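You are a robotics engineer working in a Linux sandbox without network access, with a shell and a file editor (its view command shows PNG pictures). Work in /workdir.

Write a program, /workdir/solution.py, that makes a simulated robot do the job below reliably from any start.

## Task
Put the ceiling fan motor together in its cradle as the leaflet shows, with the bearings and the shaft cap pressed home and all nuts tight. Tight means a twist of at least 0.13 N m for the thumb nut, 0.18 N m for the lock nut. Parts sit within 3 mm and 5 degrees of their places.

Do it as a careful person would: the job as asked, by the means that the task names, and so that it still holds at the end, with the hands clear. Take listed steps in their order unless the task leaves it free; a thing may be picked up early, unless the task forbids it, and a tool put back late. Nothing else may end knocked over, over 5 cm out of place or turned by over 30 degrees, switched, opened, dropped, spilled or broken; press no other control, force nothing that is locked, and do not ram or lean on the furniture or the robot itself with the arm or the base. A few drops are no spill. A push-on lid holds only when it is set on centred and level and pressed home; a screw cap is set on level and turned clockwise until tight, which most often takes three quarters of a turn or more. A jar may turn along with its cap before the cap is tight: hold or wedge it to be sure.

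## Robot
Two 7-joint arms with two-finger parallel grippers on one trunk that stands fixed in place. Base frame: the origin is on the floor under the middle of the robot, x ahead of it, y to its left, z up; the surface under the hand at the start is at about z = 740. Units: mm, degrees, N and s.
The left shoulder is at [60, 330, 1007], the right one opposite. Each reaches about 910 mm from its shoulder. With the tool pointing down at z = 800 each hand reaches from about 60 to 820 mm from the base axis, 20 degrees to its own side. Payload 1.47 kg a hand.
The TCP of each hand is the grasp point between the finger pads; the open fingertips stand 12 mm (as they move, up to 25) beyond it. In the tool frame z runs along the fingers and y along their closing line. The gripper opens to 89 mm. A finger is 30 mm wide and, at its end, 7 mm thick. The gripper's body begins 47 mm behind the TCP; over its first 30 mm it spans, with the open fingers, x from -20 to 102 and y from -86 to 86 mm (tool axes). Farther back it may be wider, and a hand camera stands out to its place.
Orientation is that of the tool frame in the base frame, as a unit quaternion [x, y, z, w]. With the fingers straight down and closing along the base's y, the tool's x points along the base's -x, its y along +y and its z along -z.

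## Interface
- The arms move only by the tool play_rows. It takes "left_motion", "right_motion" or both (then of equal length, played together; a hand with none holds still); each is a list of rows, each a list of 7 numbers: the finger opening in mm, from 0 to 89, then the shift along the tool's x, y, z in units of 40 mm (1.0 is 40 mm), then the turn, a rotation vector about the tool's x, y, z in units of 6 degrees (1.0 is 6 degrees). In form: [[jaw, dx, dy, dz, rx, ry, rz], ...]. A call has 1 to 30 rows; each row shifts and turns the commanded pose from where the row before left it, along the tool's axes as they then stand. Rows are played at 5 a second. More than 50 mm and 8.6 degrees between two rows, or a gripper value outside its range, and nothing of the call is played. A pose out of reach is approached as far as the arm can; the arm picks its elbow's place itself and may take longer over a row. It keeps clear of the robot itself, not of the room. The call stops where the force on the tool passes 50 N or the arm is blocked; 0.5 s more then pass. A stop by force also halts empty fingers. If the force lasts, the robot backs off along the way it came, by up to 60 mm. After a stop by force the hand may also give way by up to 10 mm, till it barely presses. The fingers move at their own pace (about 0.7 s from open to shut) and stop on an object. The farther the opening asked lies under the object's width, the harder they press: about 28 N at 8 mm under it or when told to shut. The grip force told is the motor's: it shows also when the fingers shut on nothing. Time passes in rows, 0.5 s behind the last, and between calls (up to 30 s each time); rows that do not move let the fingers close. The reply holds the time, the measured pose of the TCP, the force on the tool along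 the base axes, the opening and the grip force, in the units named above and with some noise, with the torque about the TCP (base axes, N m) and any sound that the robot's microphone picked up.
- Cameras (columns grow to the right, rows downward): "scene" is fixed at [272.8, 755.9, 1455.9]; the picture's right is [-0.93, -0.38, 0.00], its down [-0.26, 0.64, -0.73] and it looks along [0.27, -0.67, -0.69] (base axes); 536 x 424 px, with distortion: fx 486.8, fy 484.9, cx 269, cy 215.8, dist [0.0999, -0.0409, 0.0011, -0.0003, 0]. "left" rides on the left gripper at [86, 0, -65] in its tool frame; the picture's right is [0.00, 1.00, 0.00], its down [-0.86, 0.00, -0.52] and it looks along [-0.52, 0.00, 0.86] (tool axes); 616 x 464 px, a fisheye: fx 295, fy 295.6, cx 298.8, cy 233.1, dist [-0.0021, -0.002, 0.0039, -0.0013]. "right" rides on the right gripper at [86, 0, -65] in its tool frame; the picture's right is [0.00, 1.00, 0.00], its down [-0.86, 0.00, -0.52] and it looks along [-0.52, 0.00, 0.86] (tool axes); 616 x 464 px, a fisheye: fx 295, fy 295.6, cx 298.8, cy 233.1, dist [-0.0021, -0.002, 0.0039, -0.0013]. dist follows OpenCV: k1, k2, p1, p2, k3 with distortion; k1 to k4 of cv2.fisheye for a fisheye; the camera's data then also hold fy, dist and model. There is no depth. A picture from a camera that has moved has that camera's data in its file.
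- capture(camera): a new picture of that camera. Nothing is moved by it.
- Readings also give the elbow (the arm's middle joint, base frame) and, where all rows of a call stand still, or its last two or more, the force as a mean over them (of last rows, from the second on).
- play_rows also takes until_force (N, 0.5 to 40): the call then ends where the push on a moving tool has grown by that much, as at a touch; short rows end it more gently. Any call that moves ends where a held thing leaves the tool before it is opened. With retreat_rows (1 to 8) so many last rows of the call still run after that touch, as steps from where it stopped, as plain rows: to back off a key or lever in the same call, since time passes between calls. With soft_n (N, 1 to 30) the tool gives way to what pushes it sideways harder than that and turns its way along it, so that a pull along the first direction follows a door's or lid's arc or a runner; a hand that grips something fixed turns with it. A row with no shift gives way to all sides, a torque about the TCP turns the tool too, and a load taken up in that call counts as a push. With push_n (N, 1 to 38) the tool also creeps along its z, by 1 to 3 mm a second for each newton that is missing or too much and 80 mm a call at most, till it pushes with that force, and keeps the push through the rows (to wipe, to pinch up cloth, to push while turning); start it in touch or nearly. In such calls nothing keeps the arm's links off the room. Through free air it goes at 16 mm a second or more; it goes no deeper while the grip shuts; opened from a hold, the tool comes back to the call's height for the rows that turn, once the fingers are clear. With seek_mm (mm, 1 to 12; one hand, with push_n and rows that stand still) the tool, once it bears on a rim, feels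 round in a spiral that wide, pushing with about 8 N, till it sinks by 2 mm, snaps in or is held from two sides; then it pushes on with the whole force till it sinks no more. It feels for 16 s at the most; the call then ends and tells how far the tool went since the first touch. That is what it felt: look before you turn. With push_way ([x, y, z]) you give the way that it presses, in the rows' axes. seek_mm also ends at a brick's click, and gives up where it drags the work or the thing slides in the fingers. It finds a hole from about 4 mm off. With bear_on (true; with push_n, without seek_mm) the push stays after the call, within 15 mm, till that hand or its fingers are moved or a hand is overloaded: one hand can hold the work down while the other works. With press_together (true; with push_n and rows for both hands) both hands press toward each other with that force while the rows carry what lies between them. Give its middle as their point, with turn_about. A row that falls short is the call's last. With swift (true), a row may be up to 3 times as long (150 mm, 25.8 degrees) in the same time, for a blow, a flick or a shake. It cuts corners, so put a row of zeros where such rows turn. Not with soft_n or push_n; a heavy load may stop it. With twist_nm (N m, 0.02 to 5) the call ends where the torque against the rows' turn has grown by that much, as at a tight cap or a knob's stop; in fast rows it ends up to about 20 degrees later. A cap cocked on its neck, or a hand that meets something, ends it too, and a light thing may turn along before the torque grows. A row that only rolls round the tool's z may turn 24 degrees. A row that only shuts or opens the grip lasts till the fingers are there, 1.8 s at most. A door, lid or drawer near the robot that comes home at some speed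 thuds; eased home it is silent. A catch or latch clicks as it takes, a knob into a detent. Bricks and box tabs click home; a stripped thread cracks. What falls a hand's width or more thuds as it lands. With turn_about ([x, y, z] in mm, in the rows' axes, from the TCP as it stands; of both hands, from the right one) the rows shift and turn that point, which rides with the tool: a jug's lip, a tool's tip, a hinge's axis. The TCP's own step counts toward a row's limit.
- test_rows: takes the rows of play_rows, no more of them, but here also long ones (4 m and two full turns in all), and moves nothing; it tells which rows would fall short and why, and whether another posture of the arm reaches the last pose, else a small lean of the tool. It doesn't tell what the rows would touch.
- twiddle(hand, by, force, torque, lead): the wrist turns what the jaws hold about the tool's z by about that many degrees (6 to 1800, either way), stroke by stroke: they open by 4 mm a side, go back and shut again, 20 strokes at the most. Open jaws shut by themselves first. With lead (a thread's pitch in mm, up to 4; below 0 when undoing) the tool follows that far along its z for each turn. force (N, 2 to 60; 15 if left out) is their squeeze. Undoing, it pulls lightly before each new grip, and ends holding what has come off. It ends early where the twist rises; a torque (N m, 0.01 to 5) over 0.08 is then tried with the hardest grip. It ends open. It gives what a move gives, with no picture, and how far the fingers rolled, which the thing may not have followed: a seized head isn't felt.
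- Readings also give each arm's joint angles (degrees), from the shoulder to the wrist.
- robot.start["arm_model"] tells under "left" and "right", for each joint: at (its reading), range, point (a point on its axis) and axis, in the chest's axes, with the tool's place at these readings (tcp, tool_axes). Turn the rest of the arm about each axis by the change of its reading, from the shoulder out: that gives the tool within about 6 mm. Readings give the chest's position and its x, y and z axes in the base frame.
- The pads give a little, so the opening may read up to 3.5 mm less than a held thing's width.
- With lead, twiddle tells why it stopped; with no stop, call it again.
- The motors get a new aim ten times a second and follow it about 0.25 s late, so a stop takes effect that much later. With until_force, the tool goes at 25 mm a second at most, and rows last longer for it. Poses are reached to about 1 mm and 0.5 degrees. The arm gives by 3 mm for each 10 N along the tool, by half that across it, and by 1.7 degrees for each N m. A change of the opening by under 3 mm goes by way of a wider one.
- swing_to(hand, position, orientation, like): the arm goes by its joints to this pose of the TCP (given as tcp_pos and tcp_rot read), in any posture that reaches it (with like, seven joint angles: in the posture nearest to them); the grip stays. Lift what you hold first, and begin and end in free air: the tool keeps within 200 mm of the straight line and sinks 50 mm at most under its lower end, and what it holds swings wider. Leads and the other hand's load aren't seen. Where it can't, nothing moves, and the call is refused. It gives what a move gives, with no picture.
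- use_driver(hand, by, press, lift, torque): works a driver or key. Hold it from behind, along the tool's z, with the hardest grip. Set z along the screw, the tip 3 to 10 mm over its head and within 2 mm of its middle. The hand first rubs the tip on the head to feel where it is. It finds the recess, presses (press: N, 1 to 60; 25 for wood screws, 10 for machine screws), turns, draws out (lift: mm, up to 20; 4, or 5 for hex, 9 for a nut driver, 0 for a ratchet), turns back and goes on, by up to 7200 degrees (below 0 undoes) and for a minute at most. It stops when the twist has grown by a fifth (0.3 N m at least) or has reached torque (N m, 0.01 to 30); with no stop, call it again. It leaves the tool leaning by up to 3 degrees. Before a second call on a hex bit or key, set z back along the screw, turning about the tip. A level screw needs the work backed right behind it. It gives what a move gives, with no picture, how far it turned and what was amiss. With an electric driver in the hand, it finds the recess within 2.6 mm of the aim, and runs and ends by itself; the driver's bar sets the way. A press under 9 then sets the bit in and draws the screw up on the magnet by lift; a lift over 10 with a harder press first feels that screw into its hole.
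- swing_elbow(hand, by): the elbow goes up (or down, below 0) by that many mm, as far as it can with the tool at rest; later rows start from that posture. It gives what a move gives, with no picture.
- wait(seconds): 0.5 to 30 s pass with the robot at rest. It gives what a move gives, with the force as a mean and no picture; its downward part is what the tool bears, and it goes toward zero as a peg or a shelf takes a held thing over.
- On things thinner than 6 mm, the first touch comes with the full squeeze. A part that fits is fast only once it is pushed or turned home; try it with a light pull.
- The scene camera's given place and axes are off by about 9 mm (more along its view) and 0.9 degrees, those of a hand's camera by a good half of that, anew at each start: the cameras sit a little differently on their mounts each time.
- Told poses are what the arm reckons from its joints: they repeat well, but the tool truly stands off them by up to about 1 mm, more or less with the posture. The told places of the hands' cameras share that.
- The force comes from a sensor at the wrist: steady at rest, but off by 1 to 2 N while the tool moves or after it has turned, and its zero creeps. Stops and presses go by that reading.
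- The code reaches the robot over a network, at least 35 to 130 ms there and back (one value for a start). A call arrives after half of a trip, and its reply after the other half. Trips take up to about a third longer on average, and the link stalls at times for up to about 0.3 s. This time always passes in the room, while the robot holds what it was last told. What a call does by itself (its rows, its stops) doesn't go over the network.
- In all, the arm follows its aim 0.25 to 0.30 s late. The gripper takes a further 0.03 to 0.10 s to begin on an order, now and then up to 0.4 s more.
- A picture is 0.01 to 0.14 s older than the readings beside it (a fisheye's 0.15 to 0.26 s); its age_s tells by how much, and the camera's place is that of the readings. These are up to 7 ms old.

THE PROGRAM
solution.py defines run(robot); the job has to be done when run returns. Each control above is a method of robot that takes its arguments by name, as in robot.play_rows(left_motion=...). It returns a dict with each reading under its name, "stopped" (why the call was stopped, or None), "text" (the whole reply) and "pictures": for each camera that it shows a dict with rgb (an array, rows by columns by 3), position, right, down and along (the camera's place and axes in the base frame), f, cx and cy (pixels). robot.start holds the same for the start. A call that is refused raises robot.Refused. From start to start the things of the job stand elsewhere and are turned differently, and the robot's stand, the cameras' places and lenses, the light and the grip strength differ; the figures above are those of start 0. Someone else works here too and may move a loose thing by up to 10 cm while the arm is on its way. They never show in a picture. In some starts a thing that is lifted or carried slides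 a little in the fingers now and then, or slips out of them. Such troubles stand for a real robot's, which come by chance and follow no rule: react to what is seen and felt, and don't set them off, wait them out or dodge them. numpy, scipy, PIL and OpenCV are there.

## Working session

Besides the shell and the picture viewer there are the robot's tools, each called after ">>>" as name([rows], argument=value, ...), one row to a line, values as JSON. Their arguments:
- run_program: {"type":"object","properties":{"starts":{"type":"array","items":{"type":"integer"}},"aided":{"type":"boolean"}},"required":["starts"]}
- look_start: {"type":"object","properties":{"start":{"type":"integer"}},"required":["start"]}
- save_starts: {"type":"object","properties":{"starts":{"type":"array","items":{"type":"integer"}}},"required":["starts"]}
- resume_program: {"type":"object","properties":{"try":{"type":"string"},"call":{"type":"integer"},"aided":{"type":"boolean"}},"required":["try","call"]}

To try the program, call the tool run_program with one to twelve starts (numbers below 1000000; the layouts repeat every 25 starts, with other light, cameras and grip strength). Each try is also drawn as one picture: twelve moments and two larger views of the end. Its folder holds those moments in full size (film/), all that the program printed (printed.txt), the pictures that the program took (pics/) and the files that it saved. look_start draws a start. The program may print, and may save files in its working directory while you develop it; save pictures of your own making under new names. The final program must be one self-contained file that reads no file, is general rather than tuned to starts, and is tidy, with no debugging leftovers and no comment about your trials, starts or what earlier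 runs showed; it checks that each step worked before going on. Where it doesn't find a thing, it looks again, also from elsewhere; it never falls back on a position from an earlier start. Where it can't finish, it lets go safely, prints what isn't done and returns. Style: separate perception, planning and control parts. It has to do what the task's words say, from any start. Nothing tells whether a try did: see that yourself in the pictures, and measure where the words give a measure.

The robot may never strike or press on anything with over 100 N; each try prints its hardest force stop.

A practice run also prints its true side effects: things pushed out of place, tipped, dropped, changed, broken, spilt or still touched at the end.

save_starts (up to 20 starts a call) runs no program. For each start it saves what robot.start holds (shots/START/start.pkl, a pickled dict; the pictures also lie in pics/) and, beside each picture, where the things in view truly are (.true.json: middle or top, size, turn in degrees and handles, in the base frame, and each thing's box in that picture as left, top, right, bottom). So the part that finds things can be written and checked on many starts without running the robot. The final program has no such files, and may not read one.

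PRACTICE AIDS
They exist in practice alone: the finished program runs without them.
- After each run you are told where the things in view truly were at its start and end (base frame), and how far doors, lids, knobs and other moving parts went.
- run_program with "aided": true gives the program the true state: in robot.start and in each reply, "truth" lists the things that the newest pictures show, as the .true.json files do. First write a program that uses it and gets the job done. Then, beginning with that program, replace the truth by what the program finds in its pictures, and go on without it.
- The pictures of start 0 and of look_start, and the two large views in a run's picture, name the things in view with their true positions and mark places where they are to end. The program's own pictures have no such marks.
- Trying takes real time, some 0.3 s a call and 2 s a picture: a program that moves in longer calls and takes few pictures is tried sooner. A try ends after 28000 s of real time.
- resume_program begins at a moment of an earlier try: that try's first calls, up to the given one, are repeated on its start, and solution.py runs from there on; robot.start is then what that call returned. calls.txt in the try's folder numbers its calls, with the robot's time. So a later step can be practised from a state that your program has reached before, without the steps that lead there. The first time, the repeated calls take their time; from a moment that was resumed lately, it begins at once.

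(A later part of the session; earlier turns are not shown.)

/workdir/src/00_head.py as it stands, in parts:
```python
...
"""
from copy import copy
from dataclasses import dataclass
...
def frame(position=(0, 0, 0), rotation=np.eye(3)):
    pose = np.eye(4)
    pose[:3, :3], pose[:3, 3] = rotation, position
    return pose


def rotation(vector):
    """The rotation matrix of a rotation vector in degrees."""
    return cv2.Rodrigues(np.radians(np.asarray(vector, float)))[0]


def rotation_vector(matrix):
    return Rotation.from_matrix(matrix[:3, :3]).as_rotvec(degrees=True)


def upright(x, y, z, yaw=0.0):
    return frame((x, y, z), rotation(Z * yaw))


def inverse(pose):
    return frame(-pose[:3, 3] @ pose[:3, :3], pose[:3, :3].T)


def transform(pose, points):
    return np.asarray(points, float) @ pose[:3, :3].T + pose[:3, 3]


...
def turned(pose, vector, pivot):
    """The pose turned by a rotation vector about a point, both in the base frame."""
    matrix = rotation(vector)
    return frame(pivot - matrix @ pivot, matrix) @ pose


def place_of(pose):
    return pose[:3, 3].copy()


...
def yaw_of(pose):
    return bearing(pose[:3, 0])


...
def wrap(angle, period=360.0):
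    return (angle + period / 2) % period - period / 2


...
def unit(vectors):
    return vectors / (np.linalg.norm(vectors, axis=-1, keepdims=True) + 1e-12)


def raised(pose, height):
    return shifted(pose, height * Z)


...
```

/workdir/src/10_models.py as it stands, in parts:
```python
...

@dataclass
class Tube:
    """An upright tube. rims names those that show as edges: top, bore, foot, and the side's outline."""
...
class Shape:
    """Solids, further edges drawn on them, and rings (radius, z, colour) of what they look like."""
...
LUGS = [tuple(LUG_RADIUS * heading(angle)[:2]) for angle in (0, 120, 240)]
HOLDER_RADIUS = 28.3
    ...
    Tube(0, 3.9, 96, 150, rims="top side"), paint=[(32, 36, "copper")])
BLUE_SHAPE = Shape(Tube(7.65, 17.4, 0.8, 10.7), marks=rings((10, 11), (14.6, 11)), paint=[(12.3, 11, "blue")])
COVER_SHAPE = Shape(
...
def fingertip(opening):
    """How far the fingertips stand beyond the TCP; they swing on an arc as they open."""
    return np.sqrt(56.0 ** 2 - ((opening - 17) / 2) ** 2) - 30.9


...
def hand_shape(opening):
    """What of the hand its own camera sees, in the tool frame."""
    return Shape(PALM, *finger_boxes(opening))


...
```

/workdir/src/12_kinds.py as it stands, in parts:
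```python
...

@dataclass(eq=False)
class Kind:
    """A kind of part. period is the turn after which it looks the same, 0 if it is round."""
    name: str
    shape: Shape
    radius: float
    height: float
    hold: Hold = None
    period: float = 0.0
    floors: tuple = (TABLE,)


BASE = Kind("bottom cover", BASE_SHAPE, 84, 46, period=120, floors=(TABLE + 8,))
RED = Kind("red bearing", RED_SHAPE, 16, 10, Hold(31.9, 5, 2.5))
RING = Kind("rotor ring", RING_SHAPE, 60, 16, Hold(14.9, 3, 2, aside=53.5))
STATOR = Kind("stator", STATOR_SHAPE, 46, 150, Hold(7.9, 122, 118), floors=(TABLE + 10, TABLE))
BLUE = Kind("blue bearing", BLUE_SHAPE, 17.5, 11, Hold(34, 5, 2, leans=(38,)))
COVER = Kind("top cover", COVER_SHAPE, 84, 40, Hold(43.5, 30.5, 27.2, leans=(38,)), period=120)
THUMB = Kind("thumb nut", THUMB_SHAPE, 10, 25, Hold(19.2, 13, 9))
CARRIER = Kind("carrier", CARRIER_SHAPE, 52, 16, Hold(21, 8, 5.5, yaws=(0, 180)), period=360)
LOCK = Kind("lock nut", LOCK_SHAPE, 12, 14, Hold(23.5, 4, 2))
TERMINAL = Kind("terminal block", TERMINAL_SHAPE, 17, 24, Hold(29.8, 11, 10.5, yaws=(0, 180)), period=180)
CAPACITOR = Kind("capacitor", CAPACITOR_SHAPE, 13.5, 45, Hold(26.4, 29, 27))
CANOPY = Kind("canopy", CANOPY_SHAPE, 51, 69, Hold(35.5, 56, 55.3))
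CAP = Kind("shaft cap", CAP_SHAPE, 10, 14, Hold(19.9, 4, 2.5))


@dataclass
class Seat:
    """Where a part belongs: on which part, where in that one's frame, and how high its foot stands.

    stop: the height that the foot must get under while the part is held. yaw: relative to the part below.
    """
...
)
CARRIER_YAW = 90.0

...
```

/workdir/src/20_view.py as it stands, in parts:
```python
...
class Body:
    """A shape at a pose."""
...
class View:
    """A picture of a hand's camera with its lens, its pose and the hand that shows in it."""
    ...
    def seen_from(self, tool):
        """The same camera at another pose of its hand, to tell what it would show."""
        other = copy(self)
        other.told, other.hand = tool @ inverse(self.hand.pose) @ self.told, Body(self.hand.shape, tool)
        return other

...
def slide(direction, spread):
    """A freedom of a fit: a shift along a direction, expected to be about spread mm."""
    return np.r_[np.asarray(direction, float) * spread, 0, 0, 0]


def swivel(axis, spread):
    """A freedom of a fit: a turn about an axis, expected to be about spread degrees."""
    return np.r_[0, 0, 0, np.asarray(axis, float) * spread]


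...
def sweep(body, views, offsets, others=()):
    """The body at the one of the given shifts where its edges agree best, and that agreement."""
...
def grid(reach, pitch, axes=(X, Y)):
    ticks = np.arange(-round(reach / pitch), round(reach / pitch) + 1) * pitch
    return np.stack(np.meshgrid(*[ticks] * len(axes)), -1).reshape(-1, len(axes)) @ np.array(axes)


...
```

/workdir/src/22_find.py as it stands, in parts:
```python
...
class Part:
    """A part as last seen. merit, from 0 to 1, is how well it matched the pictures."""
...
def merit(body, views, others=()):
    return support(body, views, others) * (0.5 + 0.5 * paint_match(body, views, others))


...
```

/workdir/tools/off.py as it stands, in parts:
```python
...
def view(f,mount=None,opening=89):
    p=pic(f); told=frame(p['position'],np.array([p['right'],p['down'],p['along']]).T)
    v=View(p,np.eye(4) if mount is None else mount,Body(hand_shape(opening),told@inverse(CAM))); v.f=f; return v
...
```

View /workdir/view/a.png

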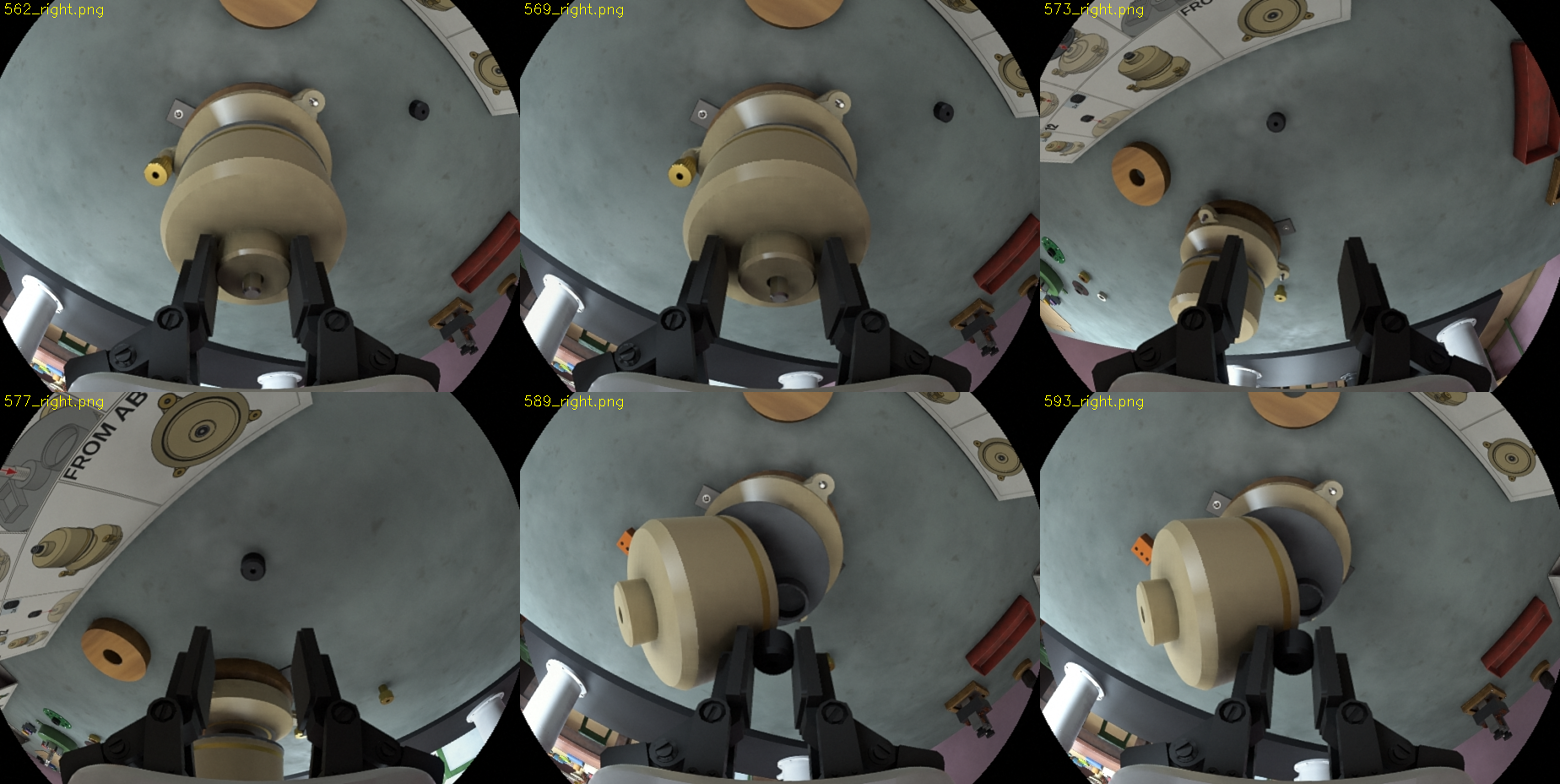

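```bash
cd /workdir; sed -n '/^def test/,/^def run/p' runs/016_start0/solution.py | cut -c1-300; grep -v "^left_\|^right_\|^chest" runs/016_start0/printed.txt | cut -c1-420 | head -30; head -12 runs/017_start0/printed.txt | sed 's/ *\(left\|right\) joints allow a turn[^]]*\]//g' | cut -c1-260; grep -h "^tw" runs/015_start0/printed.txt | cut -c1-300; head -5 runs/023_start112/calls.txt; ls runs/023_start112/pics | sed -n 7,10p
```

```text
def test(robot,A,*poses):
    rows=[]; p,R=A.p,A.R
    for q,Q in poses:
        q=np.array(q,float); rows.append([float(v) for v in [A.jaw,*(R.inv().apply(q-p)/40),*((R.inv()*Q).as_rotvec(degrees=True)/6)]]); p,R=q,Q
    t=time.time(); r=robot.test_rows(**{A.side+'_motion':rows}); print('TEST',[np.round(q).tolist() for q,Q in poses],round(time.time()-t,2),{k:v for k,v in r.items() if k not in('pictures',)})
def run(robot):
time: 429.2
right hand out of reach, approached as far as the arm can: row 4 (row 4: joint 1 at its end (1 is at the shoulder); short by 30.0 mm and 1.0 degrees)
right joints allow a turn about the tool's z of: [200.0, -150.0]
TEST [[582, 70, 946]] 0.22 {'stopped': None, 'text': 'right hand would fall short: row 1 (row 1: joint 1 at its end (1 is at the shoulder); short by 31.0 mm and 0.0 degrees; another posture of the arm reaches the last pose)', 'right hand would fall short': 'row 1 (row 1: joint 1 at its end (1 is at the shoulder); short by 31.0 mm and 0.0 degrees; another posture of the arm reaches the last pose)', 'truth': [{'name': 
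TEST [[582, 70, 946]] 0.25 {'stopped': None, 'text': 'right hand would fall short: row 1 (row 1: joint 1 at its end (1 is at the shoulder); short by 31.0 mm and 58.0 degrees; another posture of the arm reaches the last pose)', 'right hand would fall short': 'row 1 (row 1: joint 1 at its end (1 is at the shoulder); short by 31.0 mm and 58.0 degrees; another posture of the arm reaches the last pose)', 'truth': [{'name'
TEST [[582, 70, 946]] 0.34 {'stopped': None, 'text': 'right hand would fall short: row 1 (row 1: joint 1 at its end (1 is at the shoulder); short by 31.0 mm and 86.0 degrees; another posture of the arm reaches the last pose)', 'right hand would fall short': 'row 1 (row 1: joint 1 at its end (1 is at the shoulder); short by 31.0 mm and 86.0 degrees; another posture of the arm reaches the last pose)', 'truth': [{'name'
TEST [[582, -70, 946], [800, -70, 946]] 0.34 {'stopped': None, 'text': 'right hand would fall short: row 2 (row 2: joint 1 at its end (1 is at the shoulder); short by 116.0 mm and 0.0 degrees; no clear posture reaches the last pose from here)', 'right hand would fall short': 'row 2 (row 2: joint 1 at its end (1 is at the shoulder); short by 116.0 mm and 0.0 degrees; no clear posture reaches the last pose from here)',
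left to [ 300  420 1000] err [ 0.   0.2 -0.3] rot [-0.1 -0.1  0.1] F [ 0.2 -0.7  0.2] open 35.3 
TEST [[582, 70, 946]] 0.29 {'stopped': None, 'text': 'right hand would fall short: row 1 (row 1: joint 1 at its end (1 is at the shoulder); short by 31.0 mm and 0.0 degrees; another posture of the arm reaches the last pose)', 'right hand would fall short': 'row 1 (row 1: joint 1 at its end (1 is at the shoulder); short by 31.0 mm and 0.0 degrees; another posture of the arm reaches the last pose)', 'truth': [{'name': 
right to [582.3  70.  946. ] err [ -6.8 -29.6   4.2] rot [ 0.  -0.2  0.5] F [-0.5  0.1 -0.4] open 20.9 
   SHORT: chest axes: [[1.0, 0.0, 0.0], [0.0, 1.0, 0.0], [0.0, 0.0, 1.0]]
time: 432.1
right hand out of reach, approached as far as the arm can: row 1 (row 1: joint 1 at its end (1 is at the shoulder); short by 31.0 mm and 0.0 degrees)
right joints allow a turn about the tool's z of: [200.0, -150.0]
tw {'by': 90, 'torque': 0.22, 'lead': 0.8} | p [545.4 136.6 826.3] F [ 0.3 -0.7  0.1] M [0.08, 0.05, -0.01] open 29.3 0.2 | fingers rolled: 1.0 / strokes: 2 / stopped: the twist at the wrist rose to the torque asked for
418.6 -83.51444227474826
FOUND thumb nut [545.0, 135.0, 795.0] -152.0 0 [783.0, 808.0]
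tw {'by': 90, 'torque': 0.3, 'lead': 0.8} | p [545.4 136.4 826.2] F [-0.1 -0.7  0.4] M [0.07, 0.0, 0.0] open 30.0 0.0 | fingers rolled: 90.0 / strokes: 2
427.6 -173.23353283308427
FOUND thumb nut [546.0, 135.0, 795.0] -153.0 0 [783.0, 808.0]
tw {'by': 90, 'torque': 0.4, 'lead': 0.8} | p [547.7 136.  825.5] F [ 0.3 -0.4  0.3] M [0.03, 0.04, 0.0] open 30.5 0.0 | fingers rolled: 90.0 / strokes: 2
435.6 96.80909346788532
FOUND thumb nut [549.0, 136.0, 795.0] -157.0 0 [783.0, 808.0]
tw {'by': 90, 'torque': 0.55, 'lead': 0.8} | p [547.  136.5 825.6] F [ 0.4 -0.4  0. ] M [0.07, 0.04, 0.0] open 30.0 0.0 | fingers rolled: 90.0 / strokes: 2
444.6 6.537712441010009
FOUND thumb nut [550.0, 137.0, 795.0] -160.0 0 [783.0, 808.0]
tw {'by': 90, 'torque': 0.18, 'lead': 0.8} | p [545.  136.6 826. ] F [ 0.5 -0.5  0.2] M [0.05, 0.08, 0.0] open 29.3 0.0 | fingers rolled: 1.0 / strokes: 2 / stopped: the twist at the wrist rose to the torque asked for
1 3.6 s swing_to
2 6.8 s swing_to
3 7.7 s play_rows
4 7.7 s capture
5 9.9 s play_rows
005_left.json
005_left.png
008_left.json
008_left.png
```

```bash
cd /workdir; python3 - <<'E'
import re
s=open('src/12_kinds.py').read()
a=s.index('@dataclass\nclass Seat'); b=s.index('CARRIER_YAW')
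s=s[:a]+'''@dataclass(eq=False)
class Seat:
    """Where a part belongs: by which part it is placed, where in that one's frame, and at what height.

    The heights are those of the foot above the table. rest: where it lies once let go. entry: where it
    first meets its seat or the shaft. stop: what it has to get under while held. home: where it ends.
    """
    kind: Kind
    on: Kind
    entry: float
    stop: float
    rest: float
    home: float
    at: tuple = (0.0, 0.0)
    over_shaft: bool = False


SEATS = (
    Seat(RED, BASE, 21, 17.3, 12, 12),
    Seat(RING, BASE, 39, 36.5, 30, 30),
    Seat(STATOR, BASE, 35, 17, 14, 14),
    Seat(BLUE, STATOR, 164, 57, 54, 54, over_shaft=True),
    Seat(COVER, BASE, 136, 41, 38, 38, over_shaft=True),
    *[Seat(THUMB, COVER, 54, 51, 48, 43, at) for at in LUGS],
    Seat(CARRIER, STATOR, 164, 89, 83, 83, over_shaft=True),
    Seat(LOCK, STATOR, 164, 112, 108, 99, over_shaft=True),
    Seat(TERMINAL, CARRIER, 95, 89, 86, 86, (HOLDER_RADIUS, 0)),
    Seat(CAPACITOR, CARRIER, 96, 89, 86, 86, (-HOLDER_RADIUS, 0)),
    Seat(CANOPY, STATOR, 115, 89, 86, 86, over_shaft=True),
    Seat(CAP, CANOPY, 164, 161, 155, 155),
)
'''+s[b:]
open('src/12_kinds.py','w').write(s)
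s=open('src/10_models.py').read()
s=s.replace('BLUE_SHAPE =','SHAFT_TIP_SHAPE = Shape(Tube(0, 3.9, -24, 0, rims="top side"))\nBLUE_SHAPE =',1)
open('src/10_models.py','w').write(s)
E
cat > src/24_track.py <<'E'


# ======================================================================================
# Perception: close looks at a part, on the table, in the hand and in the assembly
# ======================================================================================

LEVEL = [slide(X, 3), slide(Y, 3), slide(Z, 0.7), swivel(Z, 3)]
LOOSE = [slide(X, 3), slide(Y, 3), slide(Z, 3), swivel(X, 3), swivel(Y, 3), swivel(Z, 3)]


def recognise(part, views, others, reach=6):
    """The upright part seen anew near its last place, turned as nearly like before as it can be."""
    seen = settle(part.kind, part.pose, views, reach, others, any_yaw=True)
    if part.kind.period:
        change = yaw_of(seen.pose) - yaw_of(part.pose)
        seen.pose = seen.pose @ upright(0, 0, 0, wrap(change, part.kind.period) - change)
    return seen


def sharpen(part, views, others):
    """The pose of an upright part from two or more near views, which also tell its height."""
    return fit(sweep(part.body, views, grid(3, 0.5), others)[0], views, LEVEL, others, (2, 1.5, 1.5)).pose


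def grip_seen(kind, grip, views):
    """A held part's pose in the tool frame as the hand's camera shows it, starting from a former one."""
    tool = views[0].hand.pose
    views, closing = [view.seen_from(tool) for view in views], tool[:3, 1]
    body = sweep(Body(kind.shape, tool @ grip), views, grid(7, 0.35, (Z,)))[0]
    freedoms = [slide(Z, 3), slide(np.cross(closing, Z), 0.3), slide(closing, 0.3), swivel(closing, 2)]
    body = fit(body, views, freedoms, pivot=transform(tool, (0, 0, fingertip(kind.hold.width) - 4)))
    return inverse(tool) @ body.pose


def shaft_tip(stator):
    return Body(SHAFT_TIP_SHAPE, stator.pose @ upright(0, 0, STATOR.height))


def stator_seen(stator, foot, views, others):
    """The stator's pose, leaning from its foot to where the views show the tip of its shaft."""
    tip = Body(SHAFT_TIP_SHAPE, frame(foot + STATOR.height * Z))
    tip = fit(sweep(tip, views, grid(9, 0.5), others)[0], views, LEVEL[:3], others, (2, 1.5, 1.5))
    lean = np.degrees(np.cross(Z, unit(place_of(tip.pose) - foot)))
    return turned(upright(*foot, yaw_of(stator.pose)), lean, foot)


def inspect(part, views, others):
    """A part that has been let go, as the views show it near where it should be."""
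    body = sweep(part.body, views, grid(2, 1.0, (X, Y, Z)), others)[0]
    body = fit(body, views, LOOSE, others)
    return Part(part.kind, body.pose, merit(body, views, others))
E
cat > src/40_arm.py <<'E'


# ======================================================================================
# Control: one arm
# ======================================================================================

class Setback(Exception):
    """A step has not gone as planned."""


def rows_along(poses, jaw, stride):
    """Rows of even length, at most stride mm and 8 degrees each, through a chain of poses."""
    legs = [(place_of(b) - place_of(a), rotation_vector(b[:3, :3] @ a[:3, :3].T)) for a, b in zip(poses, poses[1:])]
    lengths = [max(np.linalg.norm(shift) / stride, np.linalg.norm(turn) / 8, 1e-6) for shift, turn in legs]
    ends, rows, last = np.cumsum(lengths), [], poses[0]
    for time in np.linspace(0, ends[-1], int(np.ceil(ends[-1])) + 1)[1:]:
        leg = min(np.searchsorted(ends, time), len(legs) - 1)
        shift, turn = np.array(legs[leg]) * (1 - (ends[leg] - time) / lengths[leg])
        pose = frame(place_of(poses[leg]) + shift, rotation(turn) @ poses[leg][:3, :3])
        step, last = inverse(last) @ pose, pose
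        rows.append([jaw, *place_of(step) / 40, *rotation_vector(step) / 6])
    return rows


def gap(pose, goal, point=(0, 0, 0)):
    """How far a point that rides with the tool is from its goal, and how far the tool is turned from it."""
    return (np.linalg.norm(transform(pose, point) - transform(goal, point)),
            np.linalg.norm(rotation_vector(inverse(pose) @ goal)))


class Arm:
    """Moves one arm from its measured pose, and keeps its last readings."""
    COMPLIANCE = 0.3

    def __init__(self, robot, side):
        self.robot, self.side = robot, side
        self.mount, self.held_width, self.sounds = np.eye(4), None, []
        self.read(robot.start)
        self.jaw, self.idle_force = min(self.opening, 89), self.force

    def read(self, reply):
        position, quaternion = reply[self.side + "_tcp_pos"], reply[self.side + "_tcp_rot"]
        self.pose = frame(position, Rotation.from_quat(quaternion).as_matrix())
        self.opening, self.force = reply[self.side + "_opening"], np.array(reply[self.side + "_force"])
        self.stopped, self.text = reply["stopped"] or "", reply["text"]
        self.sounds += re.findall(r"\b(snap|pop)\b", self.text)
        if self.held_width and self.opening < 0.6 * self.held_width:
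            self.held_width = None
            raise Setback("the part slipped out of the fingers")

    def call(self, control, **arguments):
        try:
            self.read(getattr(self.robot, control)(**arguments))
        except self.robot.Refused as refusal:
            raise Setback(f"{control} was refused: {refusal}") from refusal

    def play(self, rows, **options):
        for first in range(0, len(rows), 30):
            motion = np.array(rows[first:first + 30], float).tolist()
            self.call("play_rows", **{self.side + "_motion": motion}, **options)
            if self.stopped or "out of reach" in self.text:
                break

    def still(self, count):
        return [[self.jaw, 0, 0, 0, 0, 0, 0]] * count

    def look(self):
        """A view from the hand's camera, once the arm is at rest."""
        self.call("wait", seconds=0.5)
        picture = self.robot.capture(camera=self.side)["pictures"][self.side]
        return View(picture, self.mount, Body(hand_shape(self.opening), self.pose))

    def swing(self, pose, joints):
        self.call("swing_to", hand=self.side, position=place_of(pose).tolist(),
                  orientation=Rotation.from_matrix(pose[:3, :3]).as_quat().tolist(), like=joints.tolist())

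    def follow(self, poses, stride=None):
        """Goes through the poses in free air."""
        self.play(rows_along([self.pose, *poses], self.jaw, stride or (20 if self.held_width else 35)) + self.still(1))
        distance, angle = gap(self.pose, poses[-1])
        if distance > 9 or angle > 4:
            raise Setback(f"the {self.side} arm fell short by {distance:.0f} mm: {self.stopped or 'out of reach'}")

    def move(self, pose, stride=None):
        self.follow([pose], stride)

    def settle(self, pose, point=(0, 0, 0)):
        """Goes to a near pose and works off what the arm stands off it, as felt at a point of the tool."""
        for _ in range(4):
            distance, angle = gap(self.pose, pose, point)
            if distance < 0.3 and angle < 0.35:
                break
            self.play(rows_along([self.pose, pose], self.jaw, 8) + self.still(1))
        self.idle_force = self.force

    def touch(self, pose, force=4, stride=2):
        """Goes toward a pose until it meets something; tells whether it did."""
        self.play(rows_along([self.pose, pose], self.jaw, stride), until_force=force)
        return bool(self.stopped)

    def press(self, force, rows=None, **options):
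        """Pushes straight down, through the rows if any are given."""
        self.play(rows or self.still(8), push_n=float(force + max(self.idle_force[2], 0)),
                  push_way=(-Z @ self.pose[:3, :3]).tolist(), **options)

    def ease_off(self):
        """Takes back a push, so that the hand stays where it is when it lets go."""
        for _ in range(6):
            load = self.force[2] - max(self.idle_force[2], 0)
            if load < 2.5:
                break
            self.play(rows_along([self.pose, raised(self.pose, self.COMPLIANCE * load)], self.jaw, 8))

    def open(self, opening):
        self.jaw, self.held_width = min(opening, 89), None
        self.play(self.still(2))

    def grasp(self, width):
        """Shuts the fingers on a thing of that width."""
        self.open(0)
        if abs(self.opening - width) > 2.5:
            found = self.opening
            self.open(width + APPROACH_PLAY)
            raise Setback(f"the fingers shut to {found:.1f} mm instead of {width:.1f} mm")
        self.held_width = width

    def roll(self, angle, advance=0.0, **options):
        """Rolls about the tool's z, clockwise as seen from above, and advances along it."""
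        count = int(np.ceil(abs(angle) / 20))
        self.play([[self.jaw, 0, 0, advance / 40 / count, 0, 0, angle / 6 / count]] * count, **options)

    def twiddle(self, angle, torque, pitch):
        """Turns the nut between the fingers; tells whether it resisted with that torque."""
        self.held_width = None
        self.call("twiddle", hand=self.side, by=angle, torque=torque, lead=pitch)
        self.jaw = self.opening
        return "rose to the torque" in self.text
E
sed -i 's/^from copy import copy/import re\nfrom copy import copy/' src/00_head.py
```

```text
(no output)
```

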